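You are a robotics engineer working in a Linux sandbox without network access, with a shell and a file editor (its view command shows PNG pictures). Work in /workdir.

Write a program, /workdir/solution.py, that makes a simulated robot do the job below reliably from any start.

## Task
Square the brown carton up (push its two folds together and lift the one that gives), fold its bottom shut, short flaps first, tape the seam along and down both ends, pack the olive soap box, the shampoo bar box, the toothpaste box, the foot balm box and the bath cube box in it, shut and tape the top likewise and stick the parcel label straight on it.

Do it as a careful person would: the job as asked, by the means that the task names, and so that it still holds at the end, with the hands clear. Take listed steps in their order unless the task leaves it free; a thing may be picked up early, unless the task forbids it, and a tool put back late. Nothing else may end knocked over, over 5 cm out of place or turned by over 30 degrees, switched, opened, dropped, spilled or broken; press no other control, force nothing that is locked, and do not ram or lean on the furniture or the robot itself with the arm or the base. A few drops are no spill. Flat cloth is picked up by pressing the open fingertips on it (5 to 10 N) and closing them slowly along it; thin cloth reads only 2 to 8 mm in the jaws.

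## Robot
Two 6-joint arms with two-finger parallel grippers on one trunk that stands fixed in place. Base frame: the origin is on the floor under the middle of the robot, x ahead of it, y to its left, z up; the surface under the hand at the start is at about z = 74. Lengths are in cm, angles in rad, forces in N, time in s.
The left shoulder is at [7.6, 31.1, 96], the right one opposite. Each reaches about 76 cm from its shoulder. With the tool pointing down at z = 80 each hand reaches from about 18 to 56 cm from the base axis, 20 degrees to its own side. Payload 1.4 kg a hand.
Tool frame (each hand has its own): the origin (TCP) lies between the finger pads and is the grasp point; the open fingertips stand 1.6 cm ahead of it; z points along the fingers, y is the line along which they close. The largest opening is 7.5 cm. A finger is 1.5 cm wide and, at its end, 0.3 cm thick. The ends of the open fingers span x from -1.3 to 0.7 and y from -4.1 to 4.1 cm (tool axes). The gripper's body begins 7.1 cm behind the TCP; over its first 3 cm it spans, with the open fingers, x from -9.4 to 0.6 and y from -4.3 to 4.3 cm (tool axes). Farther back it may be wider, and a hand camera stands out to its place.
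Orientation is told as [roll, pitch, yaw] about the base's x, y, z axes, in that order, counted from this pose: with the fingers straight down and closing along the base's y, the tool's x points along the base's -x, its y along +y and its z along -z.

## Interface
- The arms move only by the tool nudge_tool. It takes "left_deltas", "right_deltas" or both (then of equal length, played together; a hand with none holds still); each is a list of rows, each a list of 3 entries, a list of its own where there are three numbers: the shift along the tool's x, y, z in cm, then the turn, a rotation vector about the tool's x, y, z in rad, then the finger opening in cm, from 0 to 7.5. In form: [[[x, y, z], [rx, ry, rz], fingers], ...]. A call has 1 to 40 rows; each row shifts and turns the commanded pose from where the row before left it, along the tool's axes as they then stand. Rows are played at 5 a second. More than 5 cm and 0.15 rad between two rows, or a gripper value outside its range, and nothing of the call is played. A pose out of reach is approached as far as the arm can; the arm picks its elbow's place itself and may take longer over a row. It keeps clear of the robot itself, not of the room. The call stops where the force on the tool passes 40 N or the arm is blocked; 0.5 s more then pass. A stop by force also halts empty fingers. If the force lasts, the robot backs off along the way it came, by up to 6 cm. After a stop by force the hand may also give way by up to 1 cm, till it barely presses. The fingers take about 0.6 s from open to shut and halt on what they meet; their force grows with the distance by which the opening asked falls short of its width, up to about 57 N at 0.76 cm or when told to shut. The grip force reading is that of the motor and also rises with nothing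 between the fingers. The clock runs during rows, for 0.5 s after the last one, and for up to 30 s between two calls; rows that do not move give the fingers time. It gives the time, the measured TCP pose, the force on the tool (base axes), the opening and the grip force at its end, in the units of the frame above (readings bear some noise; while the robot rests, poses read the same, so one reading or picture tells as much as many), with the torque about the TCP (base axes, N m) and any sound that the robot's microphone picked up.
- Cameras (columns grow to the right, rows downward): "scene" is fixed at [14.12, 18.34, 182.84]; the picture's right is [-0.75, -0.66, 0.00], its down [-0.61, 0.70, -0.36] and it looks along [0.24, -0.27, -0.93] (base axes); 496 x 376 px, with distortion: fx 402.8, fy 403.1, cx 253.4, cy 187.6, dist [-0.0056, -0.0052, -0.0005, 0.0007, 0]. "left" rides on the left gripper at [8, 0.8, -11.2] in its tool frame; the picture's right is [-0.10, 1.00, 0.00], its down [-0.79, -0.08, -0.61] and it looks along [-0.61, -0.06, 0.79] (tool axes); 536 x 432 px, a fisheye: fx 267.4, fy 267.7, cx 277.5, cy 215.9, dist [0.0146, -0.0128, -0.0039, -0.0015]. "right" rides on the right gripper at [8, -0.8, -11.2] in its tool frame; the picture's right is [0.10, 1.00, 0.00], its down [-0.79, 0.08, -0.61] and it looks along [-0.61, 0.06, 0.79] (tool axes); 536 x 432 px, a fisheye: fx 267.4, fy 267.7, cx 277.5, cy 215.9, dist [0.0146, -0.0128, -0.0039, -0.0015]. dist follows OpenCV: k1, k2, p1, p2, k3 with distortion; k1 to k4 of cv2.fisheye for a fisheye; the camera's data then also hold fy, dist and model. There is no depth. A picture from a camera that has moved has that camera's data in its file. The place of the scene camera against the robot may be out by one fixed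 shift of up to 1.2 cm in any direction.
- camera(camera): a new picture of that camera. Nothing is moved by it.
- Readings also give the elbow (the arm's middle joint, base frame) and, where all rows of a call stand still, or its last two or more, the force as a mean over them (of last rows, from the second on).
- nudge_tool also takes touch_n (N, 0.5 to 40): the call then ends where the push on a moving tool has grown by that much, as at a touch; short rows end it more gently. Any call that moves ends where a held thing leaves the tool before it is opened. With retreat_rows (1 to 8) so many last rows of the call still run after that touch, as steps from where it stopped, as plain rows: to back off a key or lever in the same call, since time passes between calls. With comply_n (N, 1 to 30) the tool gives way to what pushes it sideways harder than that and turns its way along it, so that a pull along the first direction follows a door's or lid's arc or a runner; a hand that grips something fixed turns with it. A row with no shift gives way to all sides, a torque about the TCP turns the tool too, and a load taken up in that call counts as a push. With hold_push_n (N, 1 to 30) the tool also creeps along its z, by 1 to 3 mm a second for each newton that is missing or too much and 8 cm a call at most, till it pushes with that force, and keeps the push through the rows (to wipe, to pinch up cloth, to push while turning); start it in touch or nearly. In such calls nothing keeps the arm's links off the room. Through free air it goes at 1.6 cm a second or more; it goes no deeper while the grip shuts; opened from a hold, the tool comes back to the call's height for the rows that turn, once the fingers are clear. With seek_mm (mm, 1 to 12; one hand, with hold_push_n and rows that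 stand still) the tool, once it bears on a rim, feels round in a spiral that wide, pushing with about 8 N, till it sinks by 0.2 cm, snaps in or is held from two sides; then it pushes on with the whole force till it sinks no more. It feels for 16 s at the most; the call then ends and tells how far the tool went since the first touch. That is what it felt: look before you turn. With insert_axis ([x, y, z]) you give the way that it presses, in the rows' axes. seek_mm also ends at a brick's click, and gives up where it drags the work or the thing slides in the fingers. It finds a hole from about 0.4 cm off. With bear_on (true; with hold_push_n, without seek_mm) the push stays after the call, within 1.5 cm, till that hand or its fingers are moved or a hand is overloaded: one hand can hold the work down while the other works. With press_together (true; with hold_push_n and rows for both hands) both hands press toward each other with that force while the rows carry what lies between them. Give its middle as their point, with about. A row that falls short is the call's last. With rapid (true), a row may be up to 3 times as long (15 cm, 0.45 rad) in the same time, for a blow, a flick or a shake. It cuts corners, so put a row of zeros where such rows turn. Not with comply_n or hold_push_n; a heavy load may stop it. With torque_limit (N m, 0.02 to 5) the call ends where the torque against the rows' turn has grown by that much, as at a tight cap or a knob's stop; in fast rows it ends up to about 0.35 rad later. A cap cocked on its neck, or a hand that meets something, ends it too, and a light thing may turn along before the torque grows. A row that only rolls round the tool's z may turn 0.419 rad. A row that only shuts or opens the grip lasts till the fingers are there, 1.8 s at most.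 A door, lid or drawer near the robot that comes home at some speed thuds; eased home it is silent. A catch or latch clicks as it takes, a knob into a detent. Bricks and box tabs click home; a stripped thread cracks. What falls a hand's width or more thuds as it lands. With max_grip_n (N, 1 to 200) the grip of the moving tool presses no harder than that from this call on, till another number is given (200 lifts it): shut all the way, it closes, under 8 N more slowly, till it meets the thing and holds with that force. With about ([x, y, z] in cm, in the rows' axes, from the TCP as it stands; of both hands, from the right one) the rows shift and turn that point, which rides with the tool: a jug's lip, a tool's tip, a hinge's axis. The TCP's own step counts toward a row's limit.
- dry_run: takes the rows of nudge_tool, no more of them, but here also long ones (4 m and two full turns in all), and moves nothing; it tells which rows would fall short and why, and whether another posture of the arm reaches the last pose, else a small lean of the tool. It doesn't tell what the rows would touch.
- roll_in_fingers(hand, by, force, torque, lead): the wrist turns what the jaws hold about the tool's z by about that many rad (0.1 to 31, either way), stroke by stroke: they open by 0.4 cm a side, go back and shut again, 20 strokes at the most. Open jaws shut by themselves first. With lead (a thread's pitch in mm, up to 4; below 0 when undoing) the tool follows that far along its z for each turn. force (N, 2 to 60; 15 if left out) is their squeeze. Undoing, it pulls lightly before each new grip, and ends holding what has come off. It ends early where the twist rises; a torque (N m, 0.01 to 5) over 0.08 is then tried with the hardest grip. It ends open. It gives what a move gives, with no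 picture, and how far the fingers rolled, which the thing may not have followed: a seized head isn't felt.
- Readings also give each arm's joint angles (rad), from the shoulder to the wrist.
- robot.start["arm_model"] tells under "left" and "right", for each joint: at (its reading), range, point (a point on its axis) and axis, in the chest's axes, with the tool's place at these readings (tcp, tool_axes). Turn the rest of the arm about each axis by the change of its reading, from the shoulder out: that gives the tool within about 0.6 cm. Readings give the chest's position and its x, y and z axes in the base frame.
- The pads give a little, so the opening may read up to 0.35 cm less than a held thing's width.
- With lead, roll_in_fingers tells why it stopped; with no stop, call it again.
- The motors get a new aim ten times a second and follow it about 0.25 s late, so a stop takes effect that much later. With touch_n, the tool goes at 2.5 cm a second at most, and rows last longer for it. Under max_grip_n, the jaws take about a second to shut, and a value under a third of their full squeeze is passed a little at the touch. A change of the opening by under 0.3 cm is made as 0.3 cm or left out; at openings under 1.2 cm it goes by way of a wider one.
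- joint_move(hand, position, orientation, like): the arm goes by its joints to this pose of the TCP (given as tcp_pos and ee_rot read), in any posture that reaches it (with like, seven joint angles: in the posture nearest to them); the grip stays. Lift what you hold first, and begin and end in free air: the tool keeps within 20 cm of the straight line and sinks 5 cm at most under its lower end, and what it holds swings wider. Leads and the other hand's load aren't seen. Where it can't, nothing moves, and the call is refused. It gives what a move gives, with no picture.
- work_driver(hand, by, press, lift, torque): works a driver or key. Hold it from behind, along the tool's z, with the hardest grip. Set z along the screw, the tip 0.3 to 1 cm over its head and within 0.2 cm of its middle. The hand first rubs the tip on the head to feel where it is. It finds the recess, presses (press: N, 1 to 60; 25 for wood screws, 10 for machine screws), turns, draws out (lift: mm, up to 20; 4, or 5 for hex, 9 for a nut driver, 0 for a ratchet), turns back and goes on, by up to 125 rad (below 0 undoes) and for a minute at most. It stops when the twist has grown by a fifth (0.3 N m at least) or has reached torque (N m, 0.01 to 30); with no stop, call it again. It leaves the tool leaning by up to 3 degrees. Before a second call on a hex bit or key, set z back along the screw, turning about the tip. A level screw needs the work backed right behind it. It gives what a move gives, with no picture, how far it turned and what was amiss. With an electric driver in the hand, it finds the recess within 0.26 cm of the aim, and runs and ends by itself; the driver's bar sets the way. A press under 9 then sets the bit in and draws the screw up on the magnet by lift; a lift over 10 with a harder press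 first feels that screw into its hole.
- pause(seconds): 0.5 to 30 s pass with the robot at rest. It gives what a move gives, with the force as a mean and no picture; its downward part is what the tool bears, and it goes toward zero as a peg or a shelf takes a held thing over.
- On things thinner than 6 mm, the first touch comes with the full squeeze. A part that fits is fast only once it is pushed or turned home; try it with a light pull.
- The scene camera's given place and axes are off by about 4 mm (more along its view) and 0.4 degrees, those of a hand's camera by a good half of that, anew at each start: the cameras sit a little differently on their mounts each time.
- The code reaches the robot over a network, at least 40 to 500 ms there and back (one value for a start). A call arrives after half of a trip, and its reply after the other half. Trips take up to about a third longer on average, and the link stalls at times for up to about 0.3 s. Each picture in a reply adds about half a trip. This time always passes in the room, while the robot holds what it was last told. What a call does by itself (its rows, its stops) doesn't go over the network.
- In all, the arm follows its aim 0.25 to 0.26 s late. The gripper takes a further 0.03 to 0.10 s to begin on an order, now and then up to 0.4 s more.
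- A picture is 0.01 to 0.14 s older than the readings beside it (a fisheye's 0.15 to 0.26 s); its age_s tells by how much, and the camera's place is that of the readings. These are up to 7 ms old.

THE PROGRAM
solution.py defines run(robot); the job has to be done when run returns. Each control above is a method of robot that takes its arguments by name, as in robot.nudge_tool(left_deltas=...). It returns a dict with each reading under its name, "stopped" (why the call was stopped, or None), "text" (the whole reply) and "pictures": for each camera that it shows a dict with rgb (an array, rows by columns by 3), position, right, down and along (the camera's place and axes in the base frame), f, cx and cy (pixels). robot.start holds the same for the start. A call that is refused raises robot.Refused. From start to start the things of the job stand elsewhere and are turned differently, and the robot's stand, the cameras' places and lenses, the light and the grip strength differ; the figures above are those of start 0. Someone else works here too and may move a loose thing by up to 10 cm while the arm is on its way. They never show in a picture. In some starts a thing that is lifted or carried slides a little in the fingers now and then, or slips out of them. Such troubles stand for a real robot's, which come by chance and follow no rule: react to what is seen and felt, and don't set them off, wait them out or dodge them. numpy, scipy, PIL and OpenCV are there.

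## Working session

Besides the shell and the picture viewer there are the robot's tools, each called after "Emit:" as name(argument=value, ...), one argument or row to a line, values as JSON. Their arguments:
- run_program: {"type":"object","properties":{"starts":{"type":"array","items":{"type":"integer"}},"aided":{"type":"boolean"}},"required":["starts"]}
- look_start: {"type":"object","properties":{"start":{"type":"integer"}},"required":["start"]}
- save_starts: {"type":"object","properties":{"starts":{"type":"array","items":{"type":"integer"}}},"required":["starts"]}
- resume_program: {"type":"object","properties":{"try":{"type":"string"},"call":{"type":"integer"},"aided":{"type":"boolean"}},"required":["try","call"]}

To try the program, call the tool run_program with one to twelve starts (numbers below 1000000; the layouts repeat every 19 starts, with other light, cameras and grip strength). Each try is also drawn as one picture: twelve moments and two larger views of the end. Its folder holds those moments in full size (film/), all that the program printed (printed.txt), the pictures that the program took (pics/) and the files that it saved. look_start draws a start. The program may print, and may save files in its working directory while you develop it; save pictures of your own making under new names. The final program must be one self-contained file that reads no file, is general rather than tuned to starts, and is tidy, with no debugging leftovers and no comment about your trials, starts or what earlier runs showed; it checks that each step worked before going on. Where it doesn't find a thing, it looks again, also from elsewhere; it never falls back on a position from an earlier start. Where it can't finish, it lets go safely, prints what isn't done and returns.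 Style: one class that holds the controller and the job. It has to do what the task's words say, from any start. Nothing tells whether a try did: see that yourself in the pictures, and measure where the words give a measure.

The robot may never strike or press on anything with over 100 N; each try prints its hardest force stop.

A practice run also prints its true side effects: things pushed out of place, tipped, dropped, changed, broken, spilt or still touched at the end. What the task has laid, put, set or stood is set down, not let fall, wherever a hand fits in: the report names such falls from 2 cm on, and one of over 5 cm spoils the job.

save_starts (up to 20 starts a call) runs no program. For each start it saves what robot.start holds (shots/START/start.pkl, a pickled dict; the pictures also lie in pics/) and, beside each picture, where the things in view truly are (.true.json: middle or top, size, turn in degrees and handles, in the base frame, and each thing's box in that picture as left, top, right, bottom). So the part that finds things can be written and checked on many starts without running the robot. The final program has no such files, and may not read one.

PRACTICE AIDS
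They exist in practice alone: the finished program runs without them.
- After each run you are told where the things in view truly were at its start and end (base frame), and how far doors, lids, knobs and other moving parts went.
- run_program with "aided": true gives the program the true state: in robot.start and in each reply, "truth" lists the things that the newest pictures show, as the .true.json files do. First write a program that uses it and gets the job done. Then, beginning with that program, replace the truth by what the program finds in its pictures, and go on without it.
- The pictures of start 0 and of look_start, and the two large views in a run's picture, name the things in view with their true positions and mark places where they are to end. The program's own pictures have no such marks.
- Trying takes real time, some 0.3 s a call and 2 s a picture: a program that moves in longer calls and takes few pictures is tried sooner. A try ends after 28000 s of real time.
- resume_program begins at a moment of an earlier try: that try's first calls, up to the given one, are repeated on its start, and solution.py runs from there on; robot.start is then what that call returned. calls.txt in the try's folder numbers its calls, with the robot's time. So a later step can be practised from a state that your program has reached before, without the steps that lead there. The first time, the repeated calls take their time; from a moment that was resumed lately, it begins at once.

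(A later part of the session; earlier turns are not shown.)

```bash
cd /workdir; wc -l src/*.py; ls w
```

```text
   282 src/a_head.py
   298 src/b_sight.py
   319 src/c_motion.py
   218 src/d_see.py
   245 src/dev.py
   260 src/e_job.py
   226 src/f_flaps.py
   129 src/g_boxes.py
   119 src/h_clear.py
    82 src/i_gun.py
    73 src/j_label.py
   129 src/y_job.py
  2380 total
all0.png
all1.png
base.py
board.png
c1.py
c2.py
c3.py
c4.py
c5.py
cam.py
dev.py
dry.py
dry2.py
e1.py
e10.py
e11.py
e12.py
e13.py
e14.py
e15.py
e16.py
e17.py
e18.py
e19.py
e2.py
e20.py
e21.py
e22.py
e23.py
e24.py
e25.py
e26.py
e27.py
e28.py
e29.py
e3.py
e30.py
e31.py
e32.py
e33.py
e34.py
e35.py
e36.py
e37.py
e38.py
e39.py
e4.py
e40.py
e41.py
e42.py
e43.py
e5.py
e6.py
e7.py
e8.py
e9.py
ed.py
err.pkl
err2.pkl
gun.py
kin.py
lg.sh
look.py
m.png
m1.png
m2.png
mont.py
off.py
p1.py
p2.py
p3.py
p4.py
p5.py
p6.py
p7.py
p8.py
par.sh
plan.png
r0.png
rect.png
s0.png
s1.py
s10.py
s11.py
s12.py
s13.py
s14.py
s15.py
s16.py
s17.py
s2.py
s20.py
s21.py
s22.py
s23.py
s3.py
s4.py
s5.py
s6.py
s7.py
s8.py
s9.py
see.py
src_ctx9
src_old
t1.py
t2.py
t3.py
t4.py
t5.py
t6.py
t7.py
v1.py
v10.py
v11.py
v12.py
v13.py
v14.py
v15.py
v16.py
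v2.out
v2.py
v3.py
v4.py
v5.py
v6.py
v7.py
v8.py
v9.py
vis.py
```

```bash
cd /workdir; cat src/a_head.py
```

```text
"""Makes up a flat carton, tapes its bottom, packs five boxes, tapes its top and labels it."""
import itertools
import re
from collections import namedtuple

import cv2
import numpy as np
from scipy import ndimage
from scipy.optimize import least_squares, minimize
from scipy.spatial.transform import Rotation

# ---- the robot (cm, N, rad; angles whose names end in _deg or that go to `turned` are degrees) ----
UP = np.array([0.0, 0.0, 1.0])
AHEAD = np.array([1.0, 0.0, 0.0])
SIDE = {"left": 1.0, "right": -1.0}
OTHER = {"left": "right", "right": "left"}
TOOL_DOWN = np.diag([-1.0, 1.0, -1.0])
LIMITS = np.array([[-2.58, 3.01], [-1.53, 2.05], [0.04, 3.05], [-1.53, 1.53], [0.04, 3.10], [-2.05, 2.05]])
STIFFNESS = np.array([80.0, 80.0, 80.0, 10.0, 10.0, 10.0]) * 100  # N cm / rad
MOST_LEAD = 11.0  # how far a command may lie beyond the tool before the arm counts as blocked
PARKED = np.array([-1.25, -0.1, 1.5, 1.35, 1.57, 0.0])
WORKING = np.array([0.0, 0.5, 1.7, 0.8, 1.57, 0.0])
SHOULDERS = {hand: np.array([6.0, 30.0 * side, 96.0]) for hand, side in SIDE.items()}
TIP = np.array([-0.25, 0.0, 1.6])  # between the fingertips, tool axes
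CAMERA = np.array([8.0, 0.0, -11.2])
TABLE = 74.0

# An arm: which side it is on, its shoulder, its true less its read joint angles, and how far its camera sits from
# its given place (tool axes).
Arm = namedtuple("Arm", "side shoulder offsets eye")
AS_READ = {hand: Arm(side, SHOULDERS[hand], np.zeros(6), np.zeros(3)) for hand, side in SIDE.items()}
# A tool pose with the finger opening, and the force that the tool is to put on things at its point `at`.
Aim = namedtuple("Aim", "p R gap push at", defaults=(None,) * 5)
Block = namedtuple("Block", "centre R half")
Load = namedtuple("Load", "balls centre weight")
# The carton: the middle of its walls; axes along its length, its width and up to the flaps that are next to be shut;
# the angle between its walls; whether the other end is shut; how far the next flaps are bent in, side by side.
Tube = namedtuple("Tube", "centre R shear shut flaps")
PLATE = Block(np.array([5.0, 0.0, 88.0]), np.eye(3), np.array([10.5, 40.5, 1.0]))  # on which the arms stand

# The postures (spin, forward, sideways) in which a hand's camera looks at the flat carton, where, and from how far.
SIGHTINGS = ((180, 0, 0, 0, 0, 28), (120, 0, -25, 5, 6, 25), (90, 15, 0, -4, -4, 30), (90, 45, 25, 6, 0, 26),
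             (150, 30, 25, 8, -4, 26), (180, -15, 0, 6, 10, 24), (210, 30, -25, 8, 12, 26), (270, 45, -25, 3, -3, 27),
             (270, 15, 0, -5, 6, 30), (240, 0, 25, 0, 0, 26), (180, 15, 0, 12, 20, 32))

# ---- the things ----
LONG, WIDE, FLAP, CARD = 11.5, 8.0, 8.0, 0.35  # the carton's half length and half width inside, a flap, the card
HINGE = (4.7, 5.1)  # the creases of the short and the long flaps, from the middle of the walls
CARTON = ("carton", "walls", "short flaps", "long flaps")
BOXES = {"olive soap box": (8.2, 5.4, 3.0), "shampoo bar box": (5.8, 5.6, 3.0), "toothpaste box": (12.5, 3.6, 3.0),
         "foot balm box": (5.2, 5.0, 3.6), "bath cube box": (8.5, 4.6, 3.2)}
# Where the boxes go, in this order: how far toward the carton's left end, on which side of its middle, the inner
# edge's distance from that, how far the box leans when it is let go, and on how high a box it lies.
PLACES = {"shampoo bar box": (-8.2, 1, 1.3, 24, 0), "foot balm box": (-8.5, -1, 0.5, 14, 0),
          "olive soap box": (-0.7, 1, 1.4, 22, 0), "bath cube box": (-0.7, -1, 0.5, 12, 0),
          "toothpaste box": (-3.5, 1, 1.6, 12, 3.0)}
GUN_GRIP = np.array([-5.6, -1.66, -0.3])  # in the gun's axes: x to its nose, y to its roll, z off its side plate
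GUN_ROLLER = np.array([14.15, -4.8, 0.0])
GUN_BALLS = np.array([(x, -1.66, 0, 1.8) for x in (-14, -11.5, -9)] + [(14.15, -4.8, z, 1.2) for z in (-1.7, 0, 1.7)]
                     + [(3.7 + 2.6 * np.cos(a), 1.05 + 2.6 * np.sin(a), 0, 2.8) for a in np.arange(6) * np.pi / 3]
                     + [(10.5, -3.3, z, 1.6) for z in (-1.4, 1.4)])
# Where the carton lies or stands, and its yaw: to be squared up, for its short flaps, for the tape, to be packed.
SITES = {"flat": (44.5, -11.0, -101), "fold": (41.0, -4.0, -90), "tape": (40.5, -7.0, -31), "pack": (40.0, 0.0, -41)}
LABEL = (11.4, 7.6, 0.02)


class Trouble(Exception):
    """A step that could not be done."""


class NoWay(Trouble):
    """A step for which the arms have no posture; nothing has been moved."""


class Moved(Trouble):
    """A thing has been found at another place than the one for which a step was planned."""


def unit(v):
    v = np.asarray(v, float)
    return v / np.linalg.norm(v, axis=-1, keepdims=True)


def turned(axis, degrees):
    return cv2.Rodrigues(unit(axis) * np.radians(degrees))[0]


def rotvec(R):
    return Rotation.from_matrix(R).as_rotvec()


def heading(degrees):
    return np.array([np.cos(np.radians(degrees)), np.sin(np.radians(degrees)), 0.0])


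def bearing(v):
    return float(np.degrees(np.arctan2(v[1], v[0])))


def wrapped(degrees, period=360.0):
    return (degrees + period / 2) % period - period / 2


def frame(z, x):
    """Axes with this z, and x as near the given one as can be."""
    z = unit(z)
    x = unit(np.asarray(x, float) - np.dot(x, z) * z)
    return np.column_stack([x, np.cross(z, x), z])


def leaning(toward, degrees, x):
    """Axes of a tool that points down, but by so many degrees toward a level direction."""
    return frame(unit(toward) * np.sin(np.radians(degrees)) - UP * np.cos(np.radians(degrees)), x)


def tilted(spin, forward, sideways, ahead=AHEAD):
    """Axes of a tool with its x spun from a level direction, that points so far along it and to the left of it."""
    down = frame(-UP, turned(UP, spin) @ ahead)
    return turned(ahead, sideways) @ turned(np.cross(ahead, UP), forward) @ down


def blended(a, b, t):
    return a @ cv2.Rodrigues(rotvec(a.T @ b) * t)[0]


def graded(values, best=0.0, per=np.inf):
    """Values to choose from, each with a cost that grows away from the best."""
    return [(abs(value - best) / per, value) for value in values]


def choices(*lists):
    return sorted(((sum(cost for cost, _ in pick), tuple(value for _, value in pick))
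                   for pick in itertools.product(*lists)), key=lambda choice: choice[0])


FLAP_POSTURES = choices(graded(range(90, 271, 15), 180, 300), graded(range(0, 51, 10), 40, 50),
                        graded(range(-45, 46, 15), 0, 60))


def fingertip(point, R, gap=None, push=None, at=TIP):
    """The aim that puts the tool's point `at` on `point`."""
    return Aim(np.asarray(point, float) - R @ at, R, gap, push, at)


def dot(a, b):
    return np.sum(a * b, axis=-1)


def inverse_kinematics(arm, p, R):
    """Joint angles for tool poses, and how far they are from any limit (below zero: out of reach)."""
    s, x, z = arm.side, R[..., 0], R[..., 2]
    w = p - 4.4 * x - 16.62 * z - arm.shoulder
    swing = np.arctan2(w[..., 1], w[..., 0])
    out = np.stack([np.cos(swing), np.sin(swing), 0 * swing], -1)
    pitch = (np.arctan2(dot(z, out), z[..., 2]) + np.pi / 2) % (2 * np.pi) - np.pi / 2
    r = dot(w, out) - 2.0 - 7.4 * np.sin(pitch)
    h = w[..., 2] - 7.4 * np.cos(pitch)
    upper, fore, crank = 26.4, np.hypot(6.0, 24.5), np.arctan2(6.0, 24.5)
    span = np.hypot(r, h)
    bend = np.arccos(np.clip((span ** 2 - upper ** 2 - fore ** 2) / (2 * upper * fore), -1, 1))
    shoulder = np.arctan2(r, h) - np.arctan2(fore * np.sin(bend), upper + fore * np.cos(bend))
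    across = np.cos(pitch)[..., None] * out - np.sin(pitch)[..., None] * UP
    q = np.stack([-s * swing, shoulder, bend + crank, pitch - shoulder - bend - crank,
                  np.arccos(np.clip(-s * dot(z, np.cross(UP, out)), -1, 1)),
                  -s * np.arctan2(dot(np.cross(across, x), z), dot(across, x))], -1) - arm.offsets
    stretch = np.minimum((upper + fore - span) / 10, 0.64 * (q[..., 2] - crank) * np.abs(q[..., 2] - crank))
    stops = np.minimum(q - LIMITS[:, 0], LIMITS[:, 1] - q).min(-1)
    return q, np.minimum.reduce([stops, stretch, np.sin(q[..., 4]) - 0.12])


def chain(arm, q):
    """Points and axes of the six joints, and the tool's pose, for joint angles."""
    s, q = arm.side, (q + arm.offsets)[..., None]
    swing = -s * q[..., 0, :]
    out = np.concatenate([np.cos(swing), np.sin(swing), 0 * swing], -1)
    side = np.cross(UP, out)

    def along(angle):
        return np.sin(angle) * out + np.cos(angle) * UP

    fore = q[..., 1, :] + q[..., 2, :]
    pitch = fore + q[..., 3, :]
    base = arm.shoulder + 0 * out
    shoulder = base + 2 * out
    elbow = shoulder + 26.4 * along(q[..., 1, :])
    knuckle = elbow + 24.5 * along(fore) - 6 * along(fore + np.pi / 2)
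    wrist = knuckle + 7.4 * along(pitch)
    across = along(pitch + np.pi / 2)
    z = -s * np.cos(q[..., 4, :]) * side + np.sin(q[..., 4, :]) * along(pitch)
    x = np.cos(q[..., 5, :]) * across - s * np.sin(q[..., 5, :]) * np.cross(z, across)
    points = np.stack([base, shoulder, elbow, knuckle, wrist, wrist], -2)
    axes = np.stack([-s * UP + 0 * out, side, side, side, -s * across, -s * z], -2)
    return points, axes, wrist + 4.4 * x + 16.62 * z, np.stack([x, np.cross(z, x), z], -1)


def joint_torques(arm, q, point, force):
    points, axes = chain(arm, q)[:2]
    return np.cross(axes, point - points) @ force


def hand_balls(gap):
    """The gripper with its camera as balls (x, y, z, radius) in tool axes."""
    balls = [(-4.4, 0, z, 3.0) for z in (-11.5, -14.5, -17.5)]
    balls += [(x, y, -8.0, 1.6) for x in (-7.9, -5.6, -3.2, -0.9) for y in (-3.3, -1.1, 1.1, 3.3)]
    balls += [(9.0, 0, -11.7, 1.8), (6.5, 0, -12.5, 1.2), (4.0, 0, -13.0, 1.5), (1.2, 0, -13.5, 1.9)]
    for z, back, thick in ((1.3, -1.1, 0.4), (0.2, -1.9, 0.7), (-1.0, -3.0, 1.0), (-2.4, -4.3, 1.5),
                           (-4.0, -5.9, 2.3), (-5.6, -8.6, 3.0)):
        r = thick / 2
        for x in np.linspace(back + r, 0.6 - r, 2 if z > 0 else 3):
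            balls += [(x, side * (gap / 2 + r), z, r) for side in (-1, 1)]
    return np.array(balls)


def arm_balls(arm, q, tool):
    """Centres and radii of balls that cover an arm and what is given in its tool axes."""
    points, axes, p, R = chain(arm, q)
    shoulder, elbow, knuckle, wrist = (points[..., k, :] for k in (1, 2, 3, 4))
    outward = arm.side * axes[..., 4, :]
    crank = np.cross(unit(knuckle - elbow), axes[..., 2, :])
    links = [(shoulder + (elbow - shoulder) * t, 4.5) for t in (0.4, 0.6, 0.8, 1.0)]
    links += [(elbow + (knuckle - elbow) * t + crank * 5 * (1 - t), 4.0) for t in (0.15, 0.35, 0.55, 0.7, 0.85, 1.0)]
    links += [(wrist, 3.7), (wrist + 4.0 * outward, 3.9), (wrist + 7.0 * outward, 3.9)]
    centres = np.concatenate([np.stack([c for c, _ in links], -2),
                              p[..., None, :] + tool[:, :3] @ np.swapaxes(R, -1, -2)], -2)
    return centres, np.concatenate([[r for _, r in links], tool[:, 3]])


def block_distance(block, points):
    beyond = np.abs((points - block.centre) @ block.R) - block.half
    return np.linalg.norm(np.maximum(beyond, 0), axis=-1) + np.minimum(beyond.max(-1), 0)


def side_of(tube, k):
    """The middle of a wall's upper crease, and the way out of the wall. Sides 0 and 2 are the carton's ends."""
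    slant = heading(tube.shear)
    sign = 1 if k < 2 else -1
    out = sign * (np.array([0.0, 1.0, 0.0]) if k % 2 else np.cross(slant, UP))
    middle = sign * (WIDE * slant if k % 2 else LONG * AHEAD) + out * CARD / 2
    return tube.centre + tube.R @ (middle + HINGE[k % 2] * UP), tube.R @ out


def flap_of(tube, k, bent=None, end=1):
    """A flap at the upper end (1) or the lower one (-1)."""
    crease, out = side_of(tube, k)
    axis = end * tube.R[:, 2]
    R = turned(np.cross(out, axis), tube.flaps[k] if bent is None else bent) @ frame(axis, out)
    crease = crease + (1 - end) * HINGE[k % 2] * axis
    return Block(crease + R[:, 2] * FLAP / 2, R, np.array([CARD / 2, (WIDE, LONG)[k % 2] - CARD, FLAP / 2]))


def panels(tube):
    """The four walls, the four lower flaps and the four upper ones."""
    walls = [Block(crease - HINGE[k % 2] * tube.R[:, 2], frame(tube.R[:, 2], out),
                   np.array([CARD / 2, (WIDE, LONG)[k % 2], HINGE[k % 2]]))
             for k, (crease, out) in enumerate(side_of(tube, k) for k in range(4))]
    return walls + [flap_of(tube, k, 90 * tube.shut, -1) for k in range(4)] + [flap_of(tube, k) for k in range(4)]


def corners(blocks):
    signs = np.array(list(itertools.product((-1, 1), repeat=3)))
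    return np.vstack([block.centre + (signs * block.half) @ block.R.T for block in blocks])


def on_table(tube, lift=0.0):
    return tube._replace(centre=tube.centre + (TABLE + lift - corners(panels(tube))[:, 2].min()) * UP)


def tumbled(tube):
    """The other ways in which a carton can rest when it has rolled over its long edges."""
    return [on_table(tube._replace(R=turned(tube.R[:, 0], angle) @ tube.R)) for angle in (90, 180, 270)]


def outline(blocks, step=2.0):
    """Points along all edges of these blocks."""
    points = []
    for block in blocks:
        for axis in range(3):
            line = np.linspace(-1, 1, int(2 * block.half[axis] / step) + 2)
            grid = np.meshgrid(*(line if k == axis else (-1, 1) for k in range(3)))
            points.append(block.centre + (np.stack(grid, -1).reshape(-1, 3) * block.half) @ block.R.T)
    return np.vstack(points)
```

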